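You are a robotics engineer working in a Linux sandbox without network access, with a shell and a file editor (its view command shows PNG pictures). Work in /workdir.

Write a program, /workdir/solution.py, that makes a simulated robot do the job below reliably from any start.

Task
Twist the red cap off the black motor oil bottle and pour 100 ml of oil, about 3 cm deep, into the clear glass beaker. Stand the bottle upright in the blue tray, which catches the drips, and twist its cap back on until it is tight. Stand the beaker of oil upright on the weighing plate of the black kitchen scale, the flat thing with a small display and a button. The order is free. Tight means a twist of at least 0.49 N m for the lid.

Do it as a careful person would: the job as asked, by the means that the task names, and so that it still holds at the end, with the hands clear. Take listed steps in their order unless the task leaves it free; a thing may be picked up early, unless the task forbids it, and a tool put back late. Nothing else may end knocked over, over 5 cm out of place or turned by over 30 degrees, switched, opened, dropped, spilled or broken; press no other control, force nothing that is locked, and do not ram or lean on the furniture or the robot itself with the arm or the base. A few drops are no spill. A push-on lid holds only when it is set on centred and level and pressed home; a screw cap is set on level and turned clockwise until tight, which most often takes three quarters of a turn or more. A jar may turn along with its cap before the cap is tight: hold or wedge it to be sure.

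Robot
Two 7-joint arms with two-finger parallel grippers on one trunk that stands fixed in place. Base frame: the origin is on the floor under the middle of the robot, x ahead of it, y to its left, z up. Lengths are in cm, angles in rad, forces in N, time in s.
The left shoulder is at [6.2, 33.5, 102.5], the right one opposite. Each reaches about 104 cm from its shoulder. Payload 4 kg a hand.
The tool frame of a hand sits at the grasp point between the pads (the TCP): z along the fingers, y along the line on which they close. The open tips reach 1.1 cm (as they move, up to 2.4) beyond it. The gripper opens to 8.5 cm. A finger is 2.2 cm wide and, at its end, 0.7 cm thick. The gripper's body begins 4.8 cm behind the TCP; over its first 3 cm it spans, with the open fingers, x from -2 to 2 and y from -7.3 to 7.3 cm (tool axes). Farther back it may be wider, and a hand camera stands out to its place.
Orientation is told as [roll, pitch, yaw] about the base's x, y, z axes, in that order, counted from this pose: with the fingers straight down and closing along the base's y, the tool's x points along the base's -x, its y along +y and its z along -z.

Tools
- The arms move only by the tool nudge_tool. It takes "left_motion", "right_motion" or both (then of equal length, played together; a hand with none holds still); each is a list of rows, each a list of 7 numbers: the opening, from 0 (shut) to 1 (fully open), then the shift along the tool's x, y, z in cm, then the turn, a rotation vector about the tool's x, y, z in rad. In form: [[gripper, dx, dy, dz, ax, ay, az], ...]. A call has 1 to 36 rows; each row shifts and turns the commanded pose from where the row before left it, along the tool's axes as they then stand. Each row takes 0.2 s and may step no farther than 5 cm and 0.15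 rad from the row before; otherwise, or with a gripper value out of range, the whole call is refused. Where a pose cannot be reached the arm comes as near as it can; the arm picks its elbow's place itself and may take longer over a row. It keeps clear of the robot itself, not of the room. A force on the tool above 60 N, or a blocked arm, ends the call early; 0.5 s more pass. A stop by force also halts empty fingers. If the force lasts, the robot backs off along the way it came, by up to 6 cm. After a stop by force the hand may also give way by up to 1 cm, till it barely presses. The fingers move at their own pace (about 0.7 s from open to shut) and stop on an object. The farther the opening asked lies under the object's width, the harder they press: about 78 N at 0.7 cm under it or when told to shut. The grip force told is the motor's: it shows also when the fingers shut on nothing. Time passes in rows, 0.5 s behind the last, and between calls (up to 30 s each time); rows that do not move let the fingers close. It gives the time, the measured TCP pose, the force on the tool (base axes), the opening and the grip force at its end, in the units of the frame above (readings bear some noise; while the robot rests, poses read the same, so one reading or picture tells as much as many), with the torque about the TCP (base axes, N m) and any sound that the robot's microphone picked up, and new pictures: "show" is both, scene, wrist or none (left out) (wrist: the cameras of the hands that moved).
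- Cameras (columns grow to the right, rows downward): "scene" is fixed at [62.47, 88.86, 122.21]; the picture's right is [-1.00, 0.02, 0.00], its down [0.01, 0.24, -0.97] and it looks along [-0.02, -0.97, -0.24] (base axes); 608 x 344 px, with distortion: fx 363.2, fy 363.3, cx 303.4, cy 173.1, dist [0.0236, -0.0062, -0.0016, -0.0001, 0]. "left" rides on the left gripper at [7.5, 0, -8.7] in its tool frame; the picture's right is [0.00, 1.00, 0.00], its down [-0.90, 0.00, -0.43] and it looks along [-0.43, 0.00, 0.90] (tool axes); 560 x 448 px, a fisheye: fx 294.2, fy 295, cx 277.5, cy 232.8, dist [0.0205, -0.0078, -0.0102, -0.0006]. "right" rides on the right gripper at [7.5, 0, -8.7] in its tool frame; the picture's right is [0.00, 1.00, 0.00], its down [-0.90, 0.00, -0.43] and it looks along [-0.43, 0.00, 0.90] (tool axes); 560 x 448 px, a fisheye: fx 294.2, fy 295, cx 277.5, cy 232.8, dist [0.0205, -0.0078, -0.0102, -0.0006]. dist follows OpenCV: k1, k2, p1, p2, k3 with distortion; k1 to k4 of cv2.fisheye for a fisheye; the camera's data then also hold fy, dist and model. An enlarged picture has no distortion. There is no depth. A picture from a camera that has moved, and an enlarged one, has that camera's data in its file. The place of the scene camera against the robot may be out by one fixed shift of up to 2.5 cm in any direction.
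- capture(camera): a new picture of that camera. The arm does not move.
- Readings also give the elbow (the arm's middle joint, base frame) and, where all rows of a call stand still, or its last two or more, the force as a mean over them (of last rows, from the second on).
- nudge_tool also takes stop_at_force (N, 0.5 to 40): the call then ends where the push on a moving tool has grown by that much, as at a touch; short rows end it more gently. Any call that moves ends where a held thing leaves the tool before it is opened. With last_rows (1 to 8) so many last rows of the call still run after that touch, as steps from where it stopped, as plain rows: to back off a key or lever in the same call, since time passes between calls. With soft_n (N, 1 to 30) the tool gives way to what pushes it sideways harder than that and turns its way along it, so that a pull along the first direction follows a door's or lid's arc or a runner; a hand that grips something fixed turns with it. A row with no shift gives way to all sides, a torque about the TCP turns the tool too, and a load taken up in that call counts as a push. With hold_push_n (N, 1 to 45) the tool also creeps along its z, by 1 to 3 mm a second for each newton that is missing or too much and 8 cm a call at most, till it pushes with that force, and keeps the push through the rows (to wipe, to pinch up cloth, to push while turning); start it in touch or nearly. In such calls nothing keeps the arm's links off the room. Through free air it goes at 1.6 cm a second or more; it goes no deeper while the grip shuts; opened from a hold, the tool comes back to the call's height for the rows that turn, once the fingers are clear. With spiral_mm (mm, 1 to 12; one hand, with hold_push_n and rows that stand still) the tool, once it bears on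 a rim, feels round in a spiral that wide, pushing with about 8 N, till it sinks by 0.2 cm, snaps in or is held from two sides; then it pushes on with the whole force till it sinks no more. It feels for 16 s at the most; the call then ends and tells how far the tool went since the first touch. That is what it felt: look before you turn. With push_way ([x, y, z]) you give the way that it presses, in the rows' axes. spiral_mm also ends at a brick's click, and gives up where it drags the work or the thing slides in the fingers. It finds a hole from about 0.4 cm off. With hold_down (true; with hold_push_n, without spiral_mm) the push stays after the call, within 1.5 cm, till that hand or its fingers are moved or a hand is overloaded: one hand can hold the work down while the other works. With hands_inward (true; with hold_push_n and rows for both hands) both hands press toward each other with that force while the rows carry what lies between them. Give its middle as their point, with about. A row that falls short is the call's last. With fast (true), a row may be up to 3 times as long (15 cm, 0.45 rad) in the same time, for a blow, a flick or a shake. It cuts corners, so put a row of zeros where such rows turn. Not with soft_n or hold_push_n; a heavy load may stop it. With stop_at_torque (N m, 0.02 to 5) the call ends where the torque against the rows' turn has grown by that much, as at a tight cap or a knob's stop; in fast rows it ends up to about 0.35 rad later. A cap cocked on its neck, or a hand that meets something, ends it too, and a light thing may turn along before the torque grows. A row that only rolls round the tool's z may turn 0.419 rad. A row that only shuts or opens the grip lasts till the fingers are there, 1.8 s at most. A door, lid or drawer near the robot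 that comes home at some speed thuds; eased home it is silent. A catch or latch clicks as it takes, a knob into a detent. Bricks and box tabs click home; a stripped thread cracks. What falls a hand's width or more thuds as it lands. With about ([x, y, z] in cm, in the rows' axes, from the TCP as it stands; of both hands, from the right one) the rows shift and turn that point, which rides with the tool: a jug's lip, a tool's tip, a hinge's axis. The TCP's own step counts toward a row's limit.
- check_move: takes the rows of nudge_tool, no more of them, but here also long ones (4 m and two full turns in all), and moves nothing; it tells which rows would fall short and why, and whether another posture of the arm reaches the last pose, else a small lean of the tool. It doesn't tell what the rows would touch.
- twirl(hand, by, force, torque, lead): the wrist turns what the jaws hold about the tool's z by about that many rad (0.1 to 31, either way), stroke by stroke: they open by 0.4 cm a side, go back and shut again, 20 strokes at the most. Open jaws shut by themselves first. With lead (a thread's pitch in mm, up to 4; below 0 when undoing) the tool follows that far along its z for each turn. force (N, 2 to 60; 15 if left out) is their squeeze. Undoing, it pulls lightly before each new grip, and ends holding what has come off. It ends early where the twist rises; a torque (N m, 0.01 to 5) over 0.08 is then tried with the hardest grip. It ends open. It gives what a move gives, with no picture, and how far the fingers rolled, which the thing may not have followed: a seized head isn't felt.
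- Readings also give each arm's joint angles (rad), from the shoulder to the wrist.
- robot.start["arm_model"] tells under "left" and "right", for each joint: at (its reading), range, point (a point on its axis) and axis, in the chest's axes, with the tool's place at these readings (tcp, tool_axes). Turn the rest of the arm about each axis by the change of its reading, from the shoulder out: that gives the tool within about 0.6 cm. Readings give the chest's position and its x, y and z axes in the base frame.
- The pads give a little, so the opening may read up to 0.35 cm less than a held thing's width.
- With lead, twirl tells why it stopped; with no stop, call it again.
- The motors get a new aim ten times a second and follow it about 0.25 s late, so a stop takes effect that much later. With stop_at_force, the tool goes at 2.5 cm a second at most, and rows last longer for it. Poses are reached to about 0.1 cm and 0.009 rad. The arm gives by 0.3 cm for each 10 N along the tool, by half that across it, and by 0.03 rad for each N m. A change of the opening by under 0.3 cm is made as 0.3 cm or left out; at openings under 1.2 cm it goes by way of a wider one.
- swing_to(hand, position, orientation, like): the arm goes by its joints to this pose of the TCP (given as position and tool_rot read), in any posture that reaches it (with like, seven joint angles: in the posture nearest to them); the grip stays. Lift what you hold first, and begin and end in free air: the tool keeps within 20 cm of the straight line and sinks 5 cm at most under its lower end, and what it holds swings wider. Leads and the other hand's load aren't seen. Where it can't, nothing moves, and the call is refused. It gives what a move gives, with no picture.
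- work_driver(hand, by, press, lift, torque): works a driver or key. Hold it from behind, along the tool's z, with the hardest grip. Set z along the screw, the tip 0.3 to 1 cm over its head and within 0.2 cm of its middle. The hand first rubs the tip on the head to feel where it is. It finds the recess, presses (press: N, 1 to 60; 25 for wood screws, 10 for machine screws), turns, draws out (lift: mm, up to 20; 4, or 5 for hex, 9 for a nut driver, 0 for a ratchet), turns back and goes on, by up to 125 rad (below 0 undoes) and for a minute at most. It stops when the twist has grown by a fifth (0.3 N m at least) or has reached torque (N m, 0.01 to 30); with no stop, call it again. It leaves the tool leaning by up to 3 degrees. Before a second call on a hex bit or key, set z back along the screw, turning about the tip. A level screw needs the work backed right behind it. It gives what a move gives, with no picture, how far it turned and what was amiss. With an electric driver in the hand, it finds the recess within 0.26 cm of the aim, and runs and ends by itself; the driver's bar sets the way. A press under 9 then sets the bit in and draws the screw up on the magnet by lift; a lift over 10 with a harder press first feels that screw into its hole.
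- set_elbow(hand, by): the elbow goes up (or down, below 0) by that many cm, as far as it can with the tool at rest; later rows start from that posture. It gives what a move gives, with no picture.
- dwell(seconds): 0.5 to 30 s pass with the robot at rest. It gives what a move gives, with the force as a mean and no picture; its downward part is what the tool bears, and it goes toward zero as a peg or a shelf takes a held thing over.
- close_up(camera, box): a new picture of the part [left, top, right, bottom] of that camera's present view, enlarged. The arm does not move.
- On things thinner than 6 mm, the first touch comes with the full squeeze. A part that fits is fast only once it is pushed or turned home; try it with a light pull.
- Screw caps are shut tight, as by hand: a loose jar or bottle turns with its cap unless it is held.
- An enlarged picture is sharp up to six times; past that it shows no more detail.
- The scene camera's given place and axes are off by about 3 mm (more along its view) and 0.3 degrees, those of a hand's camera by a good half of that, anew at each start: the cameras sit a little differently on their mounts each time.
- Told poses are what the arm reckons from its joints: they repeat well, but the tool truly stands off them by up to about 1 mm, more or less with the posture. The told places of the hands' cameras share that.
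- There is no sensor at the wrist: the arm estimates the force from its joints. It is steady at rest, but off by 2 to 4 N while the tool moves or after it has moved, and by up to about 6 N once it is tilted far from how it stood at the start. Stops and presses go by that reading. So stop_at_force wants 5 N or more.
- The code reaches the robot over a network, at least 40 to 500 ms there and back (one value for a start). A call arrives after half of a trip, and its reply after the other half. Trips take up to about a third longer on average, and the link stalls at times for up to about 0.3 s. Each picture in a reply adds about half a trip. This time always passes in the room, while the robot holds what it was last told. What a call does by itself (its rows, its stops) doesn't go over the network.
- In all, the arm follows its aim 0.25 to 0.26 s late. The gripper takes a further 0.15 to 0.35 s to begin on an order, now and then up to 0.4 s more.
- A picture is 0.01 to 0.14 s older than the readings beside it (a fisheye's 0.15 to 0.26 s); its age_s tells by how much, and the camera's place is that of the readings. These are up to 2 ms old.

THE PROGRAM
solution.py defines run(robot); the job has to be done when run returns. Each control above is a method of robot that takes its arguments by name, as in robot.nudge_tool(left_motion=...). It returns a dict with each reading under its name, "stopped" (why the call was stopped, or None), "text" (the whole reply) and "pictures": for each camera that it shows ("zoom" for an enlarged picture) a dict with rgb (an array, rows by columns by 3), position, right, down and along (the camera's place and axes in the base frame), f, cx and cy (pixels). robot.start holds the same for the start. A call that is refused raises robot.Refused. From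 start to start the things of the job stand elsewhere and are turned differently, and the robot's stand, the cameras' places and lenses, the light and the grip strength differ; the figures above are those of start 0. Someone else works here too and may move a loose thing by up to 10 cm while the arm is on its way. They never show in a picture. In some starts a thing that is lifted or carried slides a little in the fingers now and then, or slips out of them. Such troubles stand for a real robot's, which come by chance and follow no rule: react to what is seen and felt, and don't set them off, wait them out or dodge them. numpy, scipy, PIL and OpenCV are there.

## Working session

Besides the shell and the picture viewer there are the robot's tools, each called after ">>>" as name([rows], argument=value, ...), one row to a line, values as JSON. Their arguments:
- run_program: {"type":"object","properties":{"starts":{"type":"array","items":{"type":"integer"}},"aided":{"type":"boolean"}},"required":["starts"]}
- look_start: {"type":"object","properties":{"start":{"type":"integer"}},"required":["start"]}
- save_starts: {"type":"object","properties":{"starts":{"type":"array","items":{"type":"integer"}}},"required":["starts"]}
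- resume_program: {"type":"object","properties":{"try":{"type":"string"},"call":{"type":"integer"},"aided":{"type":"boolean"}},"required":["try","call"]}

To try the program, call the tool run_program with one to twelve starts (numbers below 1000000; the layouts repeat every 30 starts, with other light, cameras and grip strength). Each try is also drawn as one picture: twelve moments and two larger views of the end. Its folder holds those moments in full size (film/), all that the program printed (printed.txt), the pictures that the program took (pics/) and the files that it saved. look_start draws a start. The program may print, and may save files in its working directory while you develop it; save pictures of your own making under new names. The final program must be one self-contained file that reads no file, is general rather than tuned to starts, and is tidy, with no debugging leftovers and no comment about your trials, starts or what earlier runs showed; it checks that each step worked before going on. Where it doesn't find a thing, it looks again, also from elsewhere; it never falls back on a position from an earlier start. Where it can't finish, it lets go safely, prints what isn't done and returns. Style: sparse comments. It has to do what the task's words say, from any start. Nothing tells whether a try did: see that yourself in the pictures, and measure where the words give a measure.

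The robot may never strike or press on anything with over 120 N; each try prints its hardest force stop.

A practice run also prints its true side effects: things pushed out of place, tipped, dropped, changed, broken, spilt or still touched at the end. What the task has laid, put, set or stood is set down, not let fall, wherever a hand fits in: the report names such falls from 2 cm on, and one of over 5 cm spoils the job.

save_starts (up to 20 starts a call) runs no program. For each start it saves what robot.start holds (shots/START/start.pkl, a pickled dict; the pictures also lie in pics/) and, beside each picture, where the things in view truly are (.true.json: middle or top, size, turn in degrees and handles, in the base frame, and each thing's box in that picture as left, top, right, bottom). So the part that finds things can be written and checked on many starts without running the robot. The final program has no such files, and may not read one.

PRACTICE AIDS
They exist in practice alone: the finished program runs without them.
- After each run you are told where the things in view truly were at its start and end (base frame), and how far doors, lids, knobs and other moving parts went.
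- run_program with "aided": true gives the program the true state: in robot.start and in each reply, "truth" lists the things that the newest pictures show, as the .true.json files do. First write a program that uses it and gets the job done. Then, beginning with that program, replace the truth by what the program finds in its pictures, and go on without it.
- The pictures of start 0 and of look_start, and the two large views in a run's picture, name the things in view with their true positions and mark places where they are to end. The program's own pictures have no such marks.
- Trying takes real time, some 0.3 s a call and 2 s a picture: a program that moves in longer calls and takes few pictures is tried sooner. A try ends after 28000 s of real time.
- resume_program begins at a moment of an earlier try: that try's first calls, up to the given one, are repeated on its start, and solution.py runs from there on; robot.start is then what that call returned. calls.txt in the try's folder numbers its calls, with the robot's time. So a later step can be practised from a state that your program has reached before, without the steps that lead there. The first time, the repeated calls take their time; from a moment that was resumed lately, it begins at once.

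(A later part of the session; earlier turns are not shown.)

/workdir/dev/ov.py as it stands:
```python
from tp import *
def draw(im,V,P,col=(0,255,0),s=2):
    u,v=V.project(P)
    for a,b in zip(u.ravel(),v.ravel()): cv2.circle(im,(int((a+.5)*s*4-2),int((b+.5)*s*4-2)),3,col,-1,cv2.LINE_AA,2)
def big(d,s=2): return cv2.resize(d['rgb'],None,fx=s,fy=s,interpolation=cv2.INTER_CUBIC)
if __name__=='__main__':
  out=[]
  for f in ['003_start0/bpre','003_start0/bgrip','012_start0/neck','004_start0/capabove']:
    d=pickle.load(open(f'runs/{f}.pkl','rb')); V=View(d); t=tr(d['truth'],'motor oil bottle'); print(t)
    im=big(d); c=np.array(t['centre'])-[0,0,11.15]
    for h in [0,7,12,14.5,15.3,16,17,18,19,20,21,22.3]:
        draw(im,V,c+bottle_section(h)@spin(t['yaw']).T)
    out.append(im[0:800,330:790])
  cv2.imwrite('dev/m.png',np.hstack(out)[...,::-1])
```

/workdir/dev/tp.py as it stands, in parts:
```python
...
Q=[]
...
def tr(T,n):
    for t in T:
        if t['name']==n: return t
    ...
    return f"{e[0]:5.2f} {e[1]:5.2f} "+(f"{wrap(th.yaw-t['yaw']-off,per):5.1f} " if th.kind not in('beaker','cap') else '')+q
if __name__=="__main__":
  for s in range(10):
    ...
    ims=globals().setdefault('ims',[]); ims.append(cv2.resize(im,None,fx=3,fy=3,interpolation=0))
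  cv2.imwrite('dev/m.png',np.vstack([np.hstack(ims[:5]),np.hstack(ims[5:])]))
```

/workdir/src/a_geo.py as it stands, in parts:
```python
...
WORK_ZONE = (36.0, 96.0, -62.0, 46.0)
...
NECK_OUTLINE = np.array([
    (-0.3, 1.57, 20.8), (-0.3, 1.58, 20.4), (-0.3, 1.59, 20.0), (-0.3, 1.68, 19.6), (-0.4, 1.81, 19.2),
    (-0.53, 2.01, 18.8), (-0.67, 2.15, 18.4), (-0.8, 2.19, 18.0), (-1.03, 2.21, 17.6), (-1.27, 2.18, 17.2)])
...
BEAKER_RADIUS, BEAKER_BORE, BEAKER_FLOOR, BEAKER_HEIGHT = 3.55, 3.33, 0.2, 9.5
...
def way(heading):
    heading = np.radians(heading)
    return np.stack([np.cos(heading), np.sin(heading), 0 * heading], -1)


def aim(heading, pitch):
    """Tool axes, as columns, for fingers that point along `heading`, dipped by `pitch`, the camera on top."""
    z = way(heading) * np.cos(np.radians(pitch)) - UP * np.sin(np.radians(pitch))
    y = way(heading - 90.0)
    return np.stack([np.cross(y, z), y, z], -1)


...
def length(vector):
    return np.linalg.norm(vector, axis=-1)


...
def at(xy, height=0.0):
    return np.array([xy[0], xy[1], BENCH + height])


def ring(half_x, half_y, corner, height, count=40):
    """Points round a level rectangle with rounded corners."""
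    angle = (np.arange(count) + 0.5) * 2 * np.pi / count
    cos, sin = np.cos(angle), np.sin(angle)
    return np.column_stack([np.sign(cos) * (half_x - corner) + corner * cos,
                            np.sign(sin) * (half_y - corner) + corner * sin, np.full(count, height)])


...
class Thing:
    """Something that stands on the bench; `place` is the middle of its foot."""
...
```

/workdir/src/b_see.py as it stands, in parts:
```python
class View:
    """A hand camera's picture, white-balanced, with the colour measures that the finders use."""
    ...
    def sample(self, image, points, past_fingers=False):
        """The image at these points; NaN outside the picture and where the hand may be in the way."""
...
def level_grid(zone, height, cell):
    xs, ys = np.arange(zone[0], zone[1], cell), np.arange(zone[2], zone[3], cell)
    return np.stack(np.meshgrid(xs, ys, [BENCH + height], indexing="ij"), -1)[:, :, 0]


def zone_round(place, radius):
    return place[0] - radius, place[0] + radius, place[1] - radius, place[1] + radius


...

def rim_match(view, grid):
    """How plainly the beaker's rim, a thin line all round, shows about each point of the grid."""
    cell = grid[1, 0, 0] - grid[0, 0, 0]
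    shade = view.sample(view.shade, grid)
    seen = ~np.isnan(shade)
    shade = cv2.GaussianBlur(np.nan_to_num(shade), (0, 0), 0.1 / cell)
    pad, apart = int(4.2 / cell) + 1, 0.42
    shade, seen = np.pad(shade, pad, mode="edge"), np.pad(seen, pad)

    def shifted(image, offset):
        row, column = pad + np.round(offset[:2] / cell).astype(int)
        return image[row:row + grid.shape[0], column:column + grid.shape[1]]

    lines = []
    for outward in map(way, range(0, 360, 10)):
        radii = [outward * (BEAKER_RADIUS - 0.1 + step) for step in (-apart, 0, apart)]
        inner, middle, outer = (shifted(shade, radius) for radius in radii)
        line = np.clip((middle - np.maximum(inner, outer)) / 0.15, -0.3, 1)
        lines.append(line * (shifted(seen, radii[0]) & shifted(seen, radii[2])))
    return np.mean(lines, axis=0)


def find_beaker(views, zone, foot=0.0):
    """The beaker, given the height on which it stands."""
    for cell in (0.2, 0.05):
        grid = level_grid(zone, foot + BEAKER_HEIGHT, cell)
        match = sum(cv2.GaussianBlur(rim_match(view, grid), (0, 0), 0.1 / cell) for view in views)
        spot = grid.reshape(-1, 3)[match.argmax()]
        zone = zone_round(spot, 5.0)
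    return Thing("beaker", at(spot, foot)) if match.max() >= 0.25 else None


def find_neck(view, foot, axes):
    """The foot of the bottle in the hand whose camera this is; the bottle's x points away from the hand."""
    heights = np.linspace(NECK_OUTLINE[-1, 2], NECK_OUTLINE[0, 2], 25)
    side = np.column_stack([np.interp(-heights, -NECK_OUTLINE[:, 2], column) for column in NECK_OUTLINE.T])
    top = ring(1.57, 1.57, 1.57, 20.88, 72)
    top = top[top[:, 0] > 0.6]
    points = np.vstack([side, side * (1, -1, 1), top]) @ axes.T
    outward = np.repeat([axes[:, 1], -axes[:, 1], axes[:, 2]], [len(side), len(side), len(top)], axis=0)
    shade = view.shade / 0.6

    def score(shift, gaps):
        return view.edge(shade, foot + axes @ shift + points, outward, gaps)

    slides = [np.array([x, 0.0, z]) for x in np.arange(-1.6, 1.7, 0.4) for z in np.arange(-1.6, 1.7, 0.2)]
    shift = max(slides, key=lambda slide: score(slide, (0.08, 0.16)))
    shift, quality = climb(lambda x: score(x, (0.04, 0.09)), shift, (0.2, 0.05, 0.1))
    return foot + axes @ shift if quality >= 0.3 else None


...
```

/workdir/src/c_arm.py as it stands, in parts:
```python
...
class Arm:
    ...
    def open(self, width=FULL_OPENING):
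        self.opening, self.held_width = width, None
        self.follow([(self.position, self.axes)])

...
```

```bash
cd /workdir && wc -l src/*; cut -c1-230 runs/016_start0/log.txt | sed 's/ q\[.*\]//' | head -150
```

```text
  127 src/a_geo.py
  252 src/b_see.py
  138 src/c_arm.py
  542 src/d_job.py
 1059 total
#1 t=9.5 L begin>swing n0 p[ 36.04  26.03 130.  ] w8.52 F[ 1.  1. -1.] T[-0.24  0.03 -0.19]
#2 t=18.8 R begin>swing n0 p[ 36.01 -26.02 130.01] w8.52 F[ 1. -0. -3.] T[-0.09 -0.2  -0.24]
#3 t=19.6 L begin>survey>park>travel>move n1 p[ 35.92  26.02 130.01] w8.52 F[-0.  1. -0.] T[-0.03 -0.14 -0.13]
#4 t=20.4 R begin>survey>park>travel>move n1 p[ 35.93 -26.03 130.04] w8.52 F[ 0.  2. -2.] T[-0.26 -0.22 -0.4 ]
#5 look left begin>survey
#6 look right begin>survey
   find bottle [70.77 -2.94] yaw 1 err [0.27 0.16] -1.1
   find beaker [60.2  7.7] yaw 0 err [0. 0.]
   find tray [ 70.04 -37.5 ] yaw 31 err [0.14 0.4 ] 0.5
   find scale [80.  30.8] yaw 1 err [0.   0.41] 0.5
#7 t=22.3 L begin>survey>park>travel>move n1 p[ 36.04  26.   130.04] w8.52 F[-1.  1. -1.] T[-0.06 -0.07 -0.12]
#8 t=23.1 R begin>survey>park>travel>move n1 p[ 36.04 -26.05 130.02] w8.52 F[ 0.  2. -2.] T[-0.3  -0.16 -0.39]
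   pour_heading 25.0
   station (array([61., -6., 85.]), np.float64(60.0))
#9 t=27.0 R take_bottle>move_bottle>approach>travel>move n12 p[ 65.85  -2.91 113.98] w7.51 F[-0. -0. -0.] T[-0.14 -0.05 -0.13]
#10 t=28.5 R take_bottle>move_bottle>approach>travel>move n1 p[ 65.73  -2.93 113.8 ] w7.51 F[-0. -1. -0.] T[-0.09 -0.13 -0.1 ]
#11 look right take_bottle>move_bottle>approach
   find bottle [70.64 -2.98] yaw 1 err [0.14 0.12] -0.7
#12 t=29.6 R take_bottle>move_bottle>approach>move n1 p[ 66.31  -3.01 112.93] w7.51 F[-2.  1. -2.] T[-0.33 -0.58 -0.2 ]
#13 t=35.0 R take_bottle>move_bottle>approach>touch n24 p[ 70.36  -3.01 107.23] w7.51 F[-0.  0. -3.] T[-0.31 -0.23 -0.13]
#14 t=36.7 R take_bottle>move_bottle>grip>open n1 p[ 70.35  -3.02 107.25] w3.93 F[ 1. -0. -2.] T[-0.34 -0.07 -0.15]
#15 look right take_bottle>move_bottle>carry>gauge>cap_in_hand cap tool[-0.25 -0.02  0.62] tilt 0 yaw -178.0
   cap_in_hand [ 70.8   -2.91 106.14] err [ 0.3   0.09 -0.46]
#16 t=41.0 R take_bottle>move_bottle>carry n17 p[ 63.95  -5.31 108.66] w3.93 F[ -2.   0. -11.] T[ 0.03 -0.46 -0.13]
#17 look right take_bottle>move_bottle>carry>gauge>cap_in_hand cap tool[-0.29  0.01  0.73] tilt 0 yaw -139.0
   cap_in_hand [ 64.37  -4.97 107.5 ] err [ 0.27  0.23 -0.4 ]
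#18 t=43.5 R take_bottle>move_bottle>carry n8 p[ 60.7   -6.41 108.62] w3.93 F[ -0.   1. -12.] T[ 0.06 -0.19 -0.15]
#19 look right take_bottle>move_bottle>carry>gauge>cap_in_hand cap tool[-0.29  0.03  0.67] tilt 0 yaw -119.0
   cap_in_hand [ 61.02  -5.99 107.44] err [ 0.22  0.31 -0.46]
#20 t=45.9 R take_bottle>move_bottle>set_down>touch n10 p[ 60.74  -6.46 107.3 ] w3.93 F[  0.   2. -10.] T[-0.07 -0.11 -0.28] STOP stopped in row 7 (right hand): the force on the tool changed b
#21 t=47.3 R take_bottle>move_bottle>open n1 p[ 60.74  -6.46 107.32] w7.51 F[ 0.  1. -2.] T[-0.08 -0.06 -0.21]
#22 t=49.1 R take_bottle>move_bottle>withdraw>move n6 p[ 58.34 -10.39 113.8 ] w7.51 F[-2.  0. -3.] T[ 0.07 -0.39 -0.26]
#23 look right take_bottle
   find bottle [61.06 -6.14] yaw 59 err [0.16 0.16] -1.6
#24 t=52.2 R take_bottle>park>travel>move n10 p[ 35.96 -25.92 129.99] w7.51 F[-0.  0. -2.] T[-0.36 -0.23 -0.16]
#25 t=53.0 R take_bottle>park>travel>move n1 p[ 35.97 -25.95 129.99] w7.57 F[ 0.  1. -2.] T[-0.4  -0.13 -0.23]
#26 t=64.7 R take_bottle>swing n0 p[ 55.97 -14.82 120.99] w7.57 F[-2.  2. -4.] T[ 0.24 -0.43 -0.57]
#27 t=65.9 R take_bottle>open n1 p[ 55.97 -14.82 120.99] w8.52 F[-3.  2. -4.] T[ 0.24 -0.38 -0.57]
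#28 t=67.8 R take_bottle>move n6 p[ 55.83 -14.66  99.99] w8.52 F[-1.  2. -3.] T[ 0.2  -0.25 -0.37]
#29 look right take_bottle
#30 t=74.3 R take_bottle>touch n28 p[60.04 -8.26 97.16] w8.52 F[-1.  4. -4.] T[ 0.31 -0.32 -0.54]
#31 t=76.4 R take_bottle>grip>open n1 p[59.94 -8.26 97.17] w5.71 F[-1.  4. -5.] T[ 0.41 -0.38 -0.38]
#32 t=80.2 L uncap>approach>travel>move n16 p[ 61.02  -0.82 114.58] w6.53 F[-2.  0.  2.] T[-0.12 -0.29  0.21]
#33 t=81.0 L uncap>approach>travel>move n1 p[ 61.04  -0.96 114.4 ] w6.53 F[-1.  0.  1.] T[-0.04 -0.27  0.13]
#34 look left uncap>approach
   find bottle [61.18 -6.51] yaw 62 err [ 0.18 -0.11] 1.8
#35 t=82.1 L uncap>approach>move n1 p[ 61.23  -1.9  113.7 ] w6.53 F[-1. -1. -0.] T[-0.11 -0.25  0.06]
#36 t=87.5 L uncap>approach>touch n24 p[ 61.2   -5.92 108.  ] w6.53 F[-1.  2.  1.] T[-0.21 -0.16 -0.02]
#37 t=88.9 L uncap>grip>open n1 p[ 61.09  -5.91 108.11] w3.93 F[-4.  1.  3.] T[-0.21 -0.12  0.01]
#38 look left uncap>cap_in_hand cap tool[-0.47 -0.01  1.52] tilt 0 yaw -119.0
   cap_in_hand [ 61.33  -6.55 106.44] err [ 0.23 -0.15 -0.16]
#39 t=94.0 L uncap>stroke n21 p[ 60.77  -6.61 108.23] w3.93 F[-5.  3.  2.] T[0.49 0.43 0.09]
#40 look left uncap>regrip_cap>cap_in_hand cap tool[-0.43  0.02  1.56] tilt 1 yaw -19.0
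   cap_in_hand [ 61.47  -6.25 106.66] err [ 0.17  0.25 -0.04]
#41 t=96.3 L uncap>regrip_cap>open n1 p[ 60.68  -6.57 108.24] w6.56 F[2. 0. 0.] T[-0.05  0.14  0.07]
#42 t=100.5 L uncap>regrip_cap>move n17 p[ 61.71  -5.86 107.91] w6.56 F[-1.  1.  0.] T[-0.21 -0.23  0.05]
#43 t=102.8 L uncap>regrip_cap>grip>open n1 p[ 61.35  -5.97 108.14] w3.93 F[-5.  1.  3.] T[ 0.05  0.12 -0.09]
#44 t=107.6 L uncap>stroke n21 p[ 60.95  -6.52 108.26] w3.93 F[-10.  -0.   4.] T[ 0.44  0.73 -0.19]
#45 look left uncap>regrip_cap>cap_in_hand cap tool[-0.27 -0.09  1.5 ] tilt 1 yaw 84.0
   cap_in_hand [ 61.76  -6.08 106.79] err [ 0.16  0.22 -0.11]
#46 t=110.1 L uncap>regrip_cap>open n1 p[ 60.78  -6.63 108.24] w6.48 F[2. 1. 0.] T[-0.07  0.15  0.01]
#47 t=114.1 L uncap>regrip_cap>move n17 p[ 62.4   -5.06 108.18] w6.48 F[-4. -1.  1.] T[-0.1  -0.35  0.16]
#48 t=116.2 L uncap>regrip_cap>grip>open n1 p[ 61.84  -5.15 108.59] w3.93 F[-13.   3.   7.] T[-0.02  0.28 -0.36]
#49 t=121.0 L uncap>stroke n21 p[ 60.52  -6.49 108.82] w3.93 F[-18.   0.  12.] T[ 0.69  0.83 -0.17]
#50 t=123.1 L uncap>touch n11 p[ 60.53  -6.39 108.89] w3.93 F[-1.  0.  1.] T[-0.07  0.02 -0.08] STOP stopped in row 7 (left hand): the force on the tool changed by as much as was asked; the co
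#51 t=123.9 L uncap>move n1 p[ 60.54  -6.44 108.89] w3.93 F[0. 1. 2.] T[ 0.1   0.09 -0.11]
#52 look left uncap>regrip_cap>cap_in_hand cap tool[ 0.21 -0.04  2.46] tilt 4 yaw 143.0
   cap_in_hand [ 62.33  -5.86 107.  ] err [ 0.13  0.24 -0.1 ]
#53 t=125.4 L uncap>regrip_cap>open n1 p[ 60.49  -6.49 108.8 ] w6.48 F[ 0.  2. -1.] T[-0.27 -0.08 -0.26]
#54 t=129.4 L uncap>regrip_cap>move n17 p[ 62.41  -5.23 108.52] w6.48 F[-1. -1.  1.] T[ 0.   -0.43  0.17]
#55 t=131.3 L uncap>regrip_cap>grip>open n1 p[ 62.26  -5.21 108.53] w4.00 F[-4.  1.  2.] T[-0.19 -0.14 -0.11]
#56 t=136.1 L uncap>stroke n21 p[ 61.49  -6.26 108.76] w4.00 F[-8.  2.  2.] T[-0.45  0.36 -0.29]
#57 t=138.9 L uncap>touch n11 p[ 61.9   -5.94 111.57] w4.00 F[ 1.  1. -0.] T[ 0.02  0.09 -0.14]
#58 look left uncap>cap_in_hand cap tool[-0.13  0.03  1.78] tilt 4 yaw -117.0
   cap_in_hand [ 63.02  -5.49 109.91] err [ 0.12  0.31 -0.19]
#59 look right uncap>bottle_in_hand bottle tool[-0.42 -0.03  2.26] tilt 4 yaw -121.0
   bottle_in_hand hold [-1.99  0.03 12.2 ] err [-0.08 -0.06 -0.06] tilt 1.1
   pour_heading 10.0
#60 t=140.3 L lay_cap_aside>travel>rise>move n1 p[ 61.9   -5.93 114.  ] w4.00 F[0. 2. 0.] T[-0.25  0.22 -0.16]
#61 t=143.2 L lay_cap_aside>travel>move n10 p[ 78.81   0.28 114.08] w3.93 F[-0.  1. -1.] T[-0.29 -0.08 -0.11]
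#62 t=146.1 L lay_cap_aside>travel>move n10 p[79.63  0.4  90.  ] w3.93 F[-1.  1. -0.] T[-0.1  -0.22 -0.04]
#63 look left lay_cap_aside>cap_in_hand cap tool[-0.19 -0.06  1.7 ] tilt 1 yaw -178.0
   cap_in_hand [80.46 -0.18 88.11] err [ 0.26  0.02 -0.39]
#64 t=147.1 L lay_cap_aside>set_down>move n1 p[79.61  0.43 89.76] w3.93 F[-1.  0.  0.] T[-0.16 -0.18  0.05]
#65 t=149.8 L lay_cap_aside>set_down>touch n13 p[79.63  0.4  87.9 ] w3.93 F[-2.  0.  1.] T[-0.09 -0.24  0.02] STOP stopped in row 10 (left hand): the force on the tool changed by as much as wa
#66 t=151.0 L lay_cap_aside>open n1 p[79.64  0.4  87.89] w6.56 F[-2.  0.  0.] T[-0.08 -0.22  0.01]
#67 t=152.8 L lay_cap_aside>withdraw>move n6 p[76.63  3.99 94.4 ] w6.56 F[-1.  1. -2.] T[-0.13 -0.32  0.1 ]
#68 look left lay_cap_aside
   find cap [80.2  -0.22] yaw 0 err [ 0.1  -0.02]
   pour_heading 25.0
#69 t=154.8 L pour>watch_beaker>travel>rise>move n6 p[ 76.58   3.98 114.  ] w6.56 F[ 0. -1. -2.] T[-0.02 -0.12 -0.04]
#70 t=157.5 L pour>watch_beaker>travel>move n9 p[ 51.7   22.42 114.03] w6.56 F[-1. -0. -1.] T[-0.19 -0.36  0.14]
#71 t=159.5 L pour>watch_beaker>travel>move n6 p[51.64 22.59 95.41] w6.56 F[-0.  1. -0.] T[-0.22 -0.22  0.11]
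#72 look left pour>watch_beaker
   find beaker [60.15  7.8 ] yaw 0 err [-0.05  0.1 ]
#73 look right pour>carry_open_bottle>carry>bottle_in_hand bottle tool[-0.4  -0.04  2.28] tilt 3 yaw -121.0
   bottle_in_hand hold [-2.63  0.09 12.25] err [ 0.53 -0.12 -0.13] tilt 1.1
#74 t=163.5 R pour>carry_open_bottle>carry n14 p[62.13 -2.63 98.27] w5.71 F[  1.   2. -12.] T[ 0.12 -0.45 -0.42]
#75 look right pour>carry_open_bottle>carry>bottle_in_hand bottle tool[-0.47 -0.06  2.3 ] tilt 3 yaw -155.0
   bottle_in_hand hold [-2.52  0.04 12.24] err [ 0.43 -0.1  -0.04] tilt 0.5
#76 look left pour
   find beaker None
   pour_heading 25.0
#77 t=164.8 L pour>watch_beaker>travel>move n1 p[51.69 22.45 95.51] w6.56 F[-0.  1. -0.] T[-0.2  -0.21 -0.01]
#78 look left pour>watch_beaker
   find beaker None
#79 t=166.9 L pour>watch_beaker>survey>park>travel>rise>move n6 p[ 51.6   22.47 114.02] w6.56 F[-1.  1. -0.] T[-0.31 -0.22  0.14]
#80 t=169.8 L pour>watch_beaker>survey>park>travel>move n11 p[ 36.13  26.2  129.87] w6.56 F[ 1.  2. -1.] T[-0.32 -0.01 -0.17]
#81 t=170.6 L pour>watch_beaker>survey>park>travel>move n1 p[ 35.92  26.01 130.11] w6.56 F[ 0.  1. -0.] T[-0.24  0.13 -0.11]
#82 look left pour>watch_beaker>survey
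   find beaker None
#83 t=173.3 L pour>watch_beaker>survey>park>travel>move n5 p[ 49.94  16.01 130.05] w6.56 F[1. 2. 0.] T[-0.26  0.14 -0.26]
#84 t=174.1 L pour>watch_beaker>survey>park>travel>move n1 p[ 49.96  16.03 129.93] w6.56 F[1. 2. 0.] T[-0.35  0.2  -0.34]
#85 look left pour>watch_beaker>survey
   find beaker [60.25  8.1 ] yaw 0 err [0.05 0.4 ]
#86 t=176.8 L pour>watch_beaker>survey>park>travel>move n5 p[ 36.16  25.86 129.85] w6.56 F[0. 1. 0.] T[-0.17 -0.08 -0.06]
#87 t=178.4 L pour>watch_beaker>survey>park>travel>move n1 p[ 35.92  26.08 130.01] w6.56 F[ 0.  0. -0.] T[-0.06 -0.04 -0.2 ]
   pour_heading 25.0
#88 t=181.2 L pour>watch_beaker>travel>move n11 p[ 51.72  22.87 113.94] w6.56 F[-0.  0.  1.] T[-0.07 -0.16  0.03]
#89 t=183.0 L pour>watch_beaker>travel>move n6 p[51.59 22.86 95.53] w6.56 F[-1.  1. -1.] T[-0.31 -0.36  0.1 ]
#90 look left pour>watch_beaker
   find beaker None
#91 t=185.2 L pour>watch_beaker>survey>park>travel>rise>move n6 p[ 51.61  22.78 114.05] w6.56 F[-2.  0. -1.] T[-0.23 -0.16  0.01]
#92 t=188.1 L pour>watch_beaker>survey>park>travel>move n11 p[ 35.9   26.04 129.86] w6.56 F[0. 2. 0.] T[-0.3  -0.07 -0.15]
#93 t=188.9 L pour>watch_beaker>survey>park>travel>move n1 p[ 36.03  26.04 129.98] w6.56 F[ 0.  1. -0.] T[-0.13 -0.03 -0.04]
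#94 look left pour>watch_beaker>survey
   find beaker None
#95 t=191.7 L pour>watch_beaker>survey>park>travel>move n5 p[ 50.    15.99 129.97] w6.56 F[ 1.  1. -0.] T[-0.14  0.17 -0.03]
#96 t=192.5 L pour>watch_beaker>survey>park>travel>move n1 p[ 49.94  15.98 130.08] w6.56 F[ 1.  1. -1.] T[-0.28  0.14 -0.18]
#97 look left pour>watch_beaker>survey
   find beaker [60.3   8.05] yaw 0 err [0.1  0.35]
#98 t=195.2 L pour>watch_beaker>survey>park>travel>move n5 p[ 36.18  26.14 130.04] w6.56 F[ 0. -1. -0.] T[-0.04  0.02  0.18]
#99 t=196.0 L pour>watch_beaker>survey>park>travel>move n1 p[ 35.96  25.92 129.95] w6.56 F[ 0.  0. -0.] T[0.15 0.07 0.01]
   pour_heading 25.0
#100 t=199.6 L pour>watch_beaker>travel>move n11 p[ 51.8   22.86 113.98] w6.56 F[-1.  1. -0.] T[-0.23 -0.23  0.03]
#101 t=201.4 L pour>watch_beaker>travel>move n6 p[51.74 22.68 95.6 ] w6.56 F[-1.  1.  0.] T[-0.27 -0.22  0.02]
#102 look left pour>watch_beaker
   find beaker None
#103 t=203.5 L pour>watch_beaker>survey>park>travel>rise>move n6 p[ 51.71  22.71 114.04] w6.56 F[-3.  1. -0.] T[-0.32 -0.45  0.27]
#104 t=206.4 L pour>watch_beaker>survey>park>travel>move n11 p[ 36.03  26.08 129.98] w6.56 F[-1.  0. -2.] T[ 0.   -0.15 -0.06]
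#105 t=207.2 L pour>watch_beaker>survey>park>travel>move n1 p[ 36.02  25.95 129.96] w6.56 F[-1. -0. -1.] T[ 0.1  -0.16 -0.1 ]
#106 look left pour>watch_beaker>survey
   find beaker None
#107 t=209.5 L pour>watch_beaker>survey>park>travel>move n5 p[ 50.02  16.06 130.04] w6.56 F[ 1.  2. -1.] T[-0.32  0.12 -0.17]
#108 t=210.3 L pour>watch_beaker>survey>park>travel>move n1 p[ 50.01  16.1  130.05] w6.56 F[ 1.  2. -1.] T[-0.34  0.11 -0.14]
#109 look left pour>watch_beaker>survey
   find beaker [60.25  8.1 ] yaw 0 err [0.05 0.4 ]
#110 t=213.1 L pour>watch_beaker>survey>park>travel>move n5 p[ 36.12  25.98 129.95] w6.56 F[0. 2. 0.] T[-0.32  0.07 -0.22]
#111 t=214.6 L pour>watch_beaker>survey>park>travel>move n1 p[ 35.89  25.99 130.03] w6.56 F[1. 1. 0.] T[-0.05  0.06 -0.17]
   pour_heading 25.0
```

```bash
cd /workdir && cat > dev/vw.py <<'E'
import pickle,cv2,sys,glob,numpy as np
def load(f):
    d=pickle.load(open(f,'rb'))
    if d['rgb'].ndim<3 or d['rgb'].shape[-1]!=3: d['rgb']=cv2.imdecode(d['rgb'],1)
    return d
def pic(run,n): return load(glob.glob(f'runs/{run}*/v{int(n):03d}_*.pkl')[0])
def mont(ims,nc,out='dev/m.png'):
    ims=list(ims)
    while len(ims)%nc: ims.append(ims[0]*0)
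    cv2.imwrite(out,np.vstack([np.hstack(ims[i:i+nc]) for i in range(0,len(ims),nc)])[...,::-1])
if __name__=='__main__':
    run=sys.argv[1]; ims=[]
    for a in sys.argv[2:]:
        if ':' in a: run,a=a.split(':')
        im=pic(run,a)['rgb'].copy(); cv2.putText(im,a,(3,440),0,.6,(255,0,255),2); ims.append(im)
    mont(ims,min(3,len(ims)))
E
python3 dev/vw.py 016 38 59 73 72 76 82
```

```text
(no output)
```

View /workdir/dev/m.png

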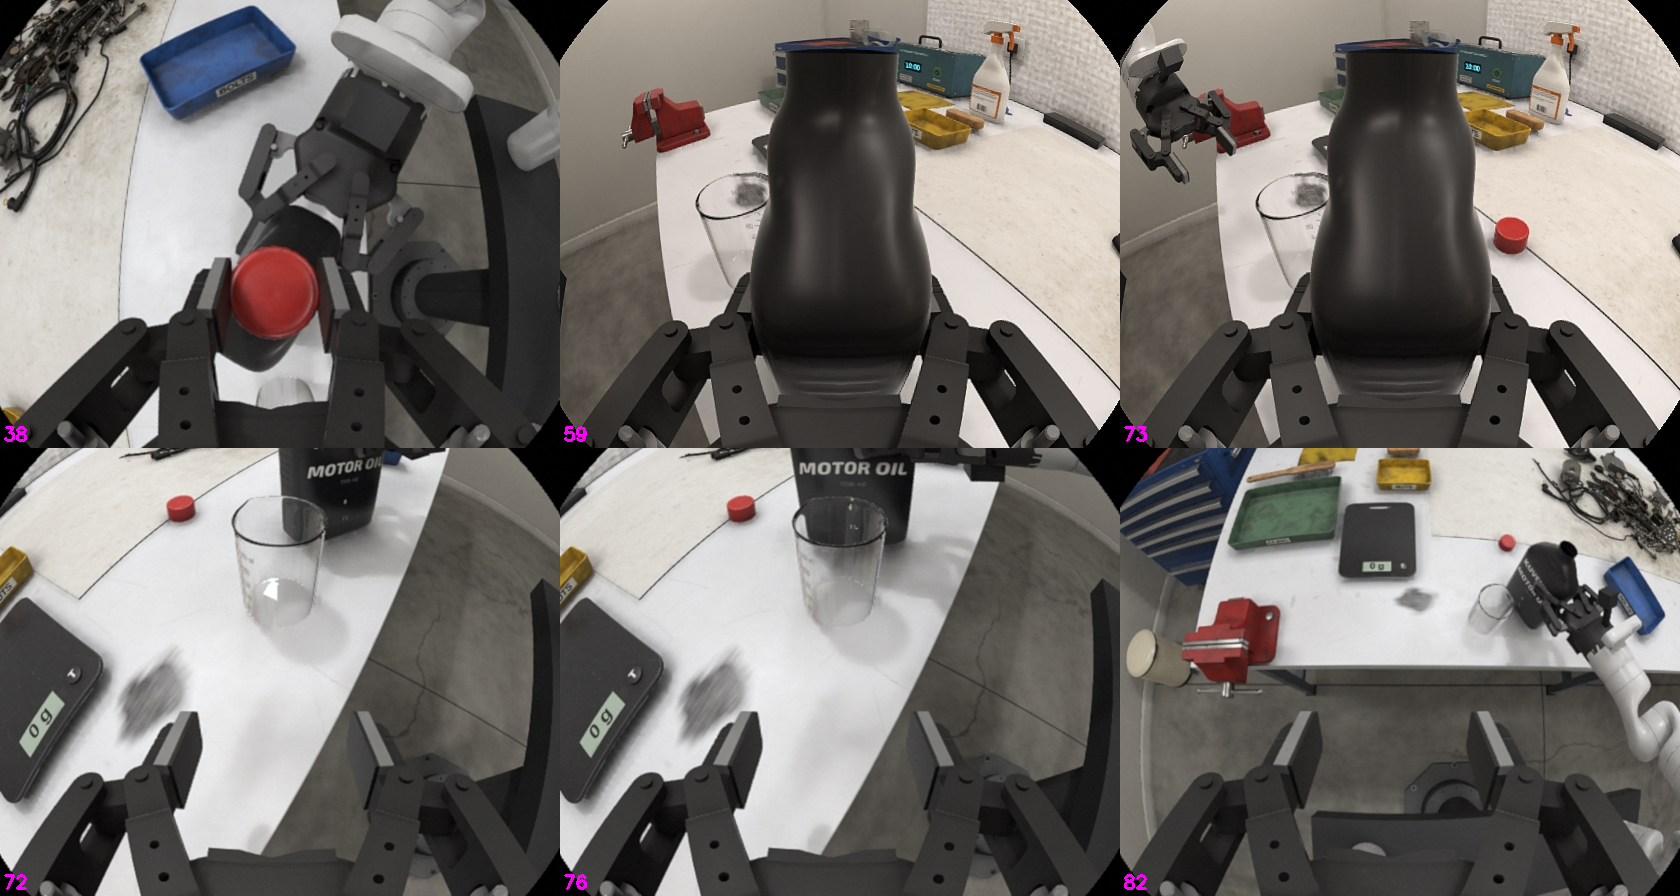

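```bash
cd /workdir && python3 - <<'E'
s=open('src/b_see.py').read()
i=s.index('def rim_match'); j=s.index('def find_neck')
s=s[:i]+'''def rim_match(view, grid):
    """How plainly the beaker's rim, a thin dark line all round, shows about each point of the grid."""
    cell = grid[1, 0, 0] - grid[0, 0, 0]
    pad = int(5 / cell)
    shade = np.pad(view.sample(view.shade, grid), pad, constant_values=np.nan)
    sight = grid.mean((0, 1)) - view.eye

    def shifted(offset):
        row, column = pad + np.round(offset[:2] / cell).astype(int)
        return shade[row:row + grid.shape[0], column:column + grid.shape[1]]

    lines = []
    for heading in np.arange(0.0, 360, 7.5):
        across = np.cross(sight, way(heading + 90))
        apart = min(0.42 * length(across) / abs(across @ way(heading)), 1.3)
        inner, middle, outer = (shifted(way(heading) * (BEAKER_RADIUS - 0.1 + step)) for step in (-apart, 0, apart))
        lines.append(np.nan_to_num(np.clip((middle - np.maximum(inner, outer)) / 0.1, -0.2, 1)))
    return cv2.GaussianBlur(np.mean(lines, axis=0), (0, 0), 0.1 / cell)


def find_beaker(views, zone, foot=0.0):
    """The beaker, given the height on which it stands."""
    for cell in (0.2, 0.05):
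        grid = level_grid(zone, foot + BEAKER_HEIGHT, cell)
        match = sum(rim_match(view, grid) for view in views)
        spot = grid.reshape(-1, 3)[match.argmax()]
        zone = zone_round(spot, 5.5)
    return Thing("beaker", at(spot, foot)) if match.max() >= 0.2 else None


'''+s[j:]
open('src/b_see.py','w').write(s)
E
cat > dev/trim.py <<'E'
from tp import *
from vw import *
def test(d,zone,name):
    V=View(d); c=np.array(tr(d['truth'],'lab beaker')['centre'])
    g=level_grid(zone or zone_round(c,17),9.5,.2); m=rim_match(V,g); near=length((g-c)[...,:2])<1.5
    b=find_beaker([V],zone or zone_round(c,17))
    return f"{name} {m[near].max():.2f}/{m[~near].max():.2f} "+(f"{(b.place-c)[:2]}" if b else 'NONE')
if __name__=='__main__':
  for s in range(10): print(*[test(load(f'runs/014_start{s}/{n}.pkl'),WORK_ZONE,f'{s}{n}') for n in('sl','sr')],sep=' | ')
  for n in(5,6,82,85): print(test(pic('016',n),WORK_ZONE,n))
  for n in(72,76,78): print(test(pic('016',n),None,n))
  for f in('003_start0/pre','013_start0/pre','012_start0/lvl'): print(test(load(f'runs/{f}.pkl'),None,f))
E
python3 dev/trim.py
cat > dev/tneck.py <<'E'
from tp import *
from vw import *
from ov import draw,big
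out=[]
for n in (59,73,75):
    d=pic('016',n); V=View(d); t=tr(d['truth'],'motor oil bottle'); l=tr(d['truth'],'lid'); st=d['state']
    R=Rotation.from_euler('xyz',st['right_tool_rot']).as_matrix()@np.diag([-1,1,-1.]); A=R@aim(0.,15.).T
    foot=np.array(st['right_position'])-A@[-2.3,0,12]; f=find_neck(V,foot,A); print(n,A.T@(f-foot),Q[-1],t)
    im=big(d)
    for sg in(1,-1): draw(im,V,f+(NECK_OUTLINE*[1,sg,1])@A.T)
    draw(im,V,f+ring(1.57,1.57,1.57,20.88)@A.T)
    out.append(im[0:500,330:790])
mont(out,3)
E
python3 dev/tneck.py
```

```text
0sl 0.76/0.24 [0.   0.45] | 0sr 0.73/0.25 [ 0.   -0.05]
1sl 0.79/0.25 [0.   0.35] | 1sr 0.42/0.34 [-0.1 -0.1]
2sl 0.60/0.26 [0.15 0.1 ] | 2sr 0.25/0.30 [ 30.8  -56.15]
3sl 0.66/0.20 [0.  0.5] | 3sr 0.77/0.23 [0.05 0.3 ]
4sl 0.59/0.19 [-0.15  0.35] | 4sr 0.77/0.25 [-0.5  0.7]
5sl 0.75/0.21 [-0.05  0.45] | 5sr 0.63/0.24 [0.1  0.05]
6sl 0.75/0.24 [-0.4   0.05] | 6sr 0.30/0.22 [0.3  0.15]
7sl 0.67/0.27 [0.25 0.  ] | 7sr 0.44/0.26 [-0.05  0.7 ]
8sl 0.55/0.23 [-0.25  0.2 ] | 8sr 0.31/0.25 [-0.2 -0.2]
9sl 0.76/0.26 [ 0.25 -0.35] | 9sr 0.48/0.23 [0.05 0.2 ]
5 0.68/0.23 [0.05 0.45]
6 0.71/0.22 [-0.05 -0.05]
82 0.41/0.26 [0.  0.4]
85 0.71/0.26 [0.05 0.4 ]
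72 0.41/0.23 [-0.05  0.1 ]
76 0.14/0.24 [ 1.6  -9.95]
78 0.13/0.20 [4.5 5.2]
003_start0/pre 0.63/0.11 [0.1  0.15]
013_start0/pre 0.55/0.17 [0.05 0.15]
012_start0/lvl 0.25/0.34 [ 6.3  -9.55]
59 [-0.31 -0.03 -0.2 ] 0.6611082553863525 {'name': 'motor oil bottle', 'centre': [61.6, -6.4, 96.4], 'size': [11.7, 5.8, 22.3], 'yaw': -121.0, 'tilt': 4, 'foot_top_z': [84.8, 107.9]}
73 [ 0.33 -0.09 -0.25] 0.744786262512207 {'name': 'motor oil bottle', 'centre': [61.6, -6.4, 96.4], 'size': [11.7, 5.8, 22.3], 'yaw': -121.0, 'tilt': 3, 'foot_top_z': [84.9, 107.9]}
75 [ 0.22 -0.04 -0.24] 0.8140540719032288 {'name': 'motor oil bottle', 'centre': [64.0, -1.7, 97.2], 'size': [11.7, 5.8, 22.3], 'yaw': -155.0, 'tilt': 3, 'foot_top_z': [85.7, 108.7]}
```

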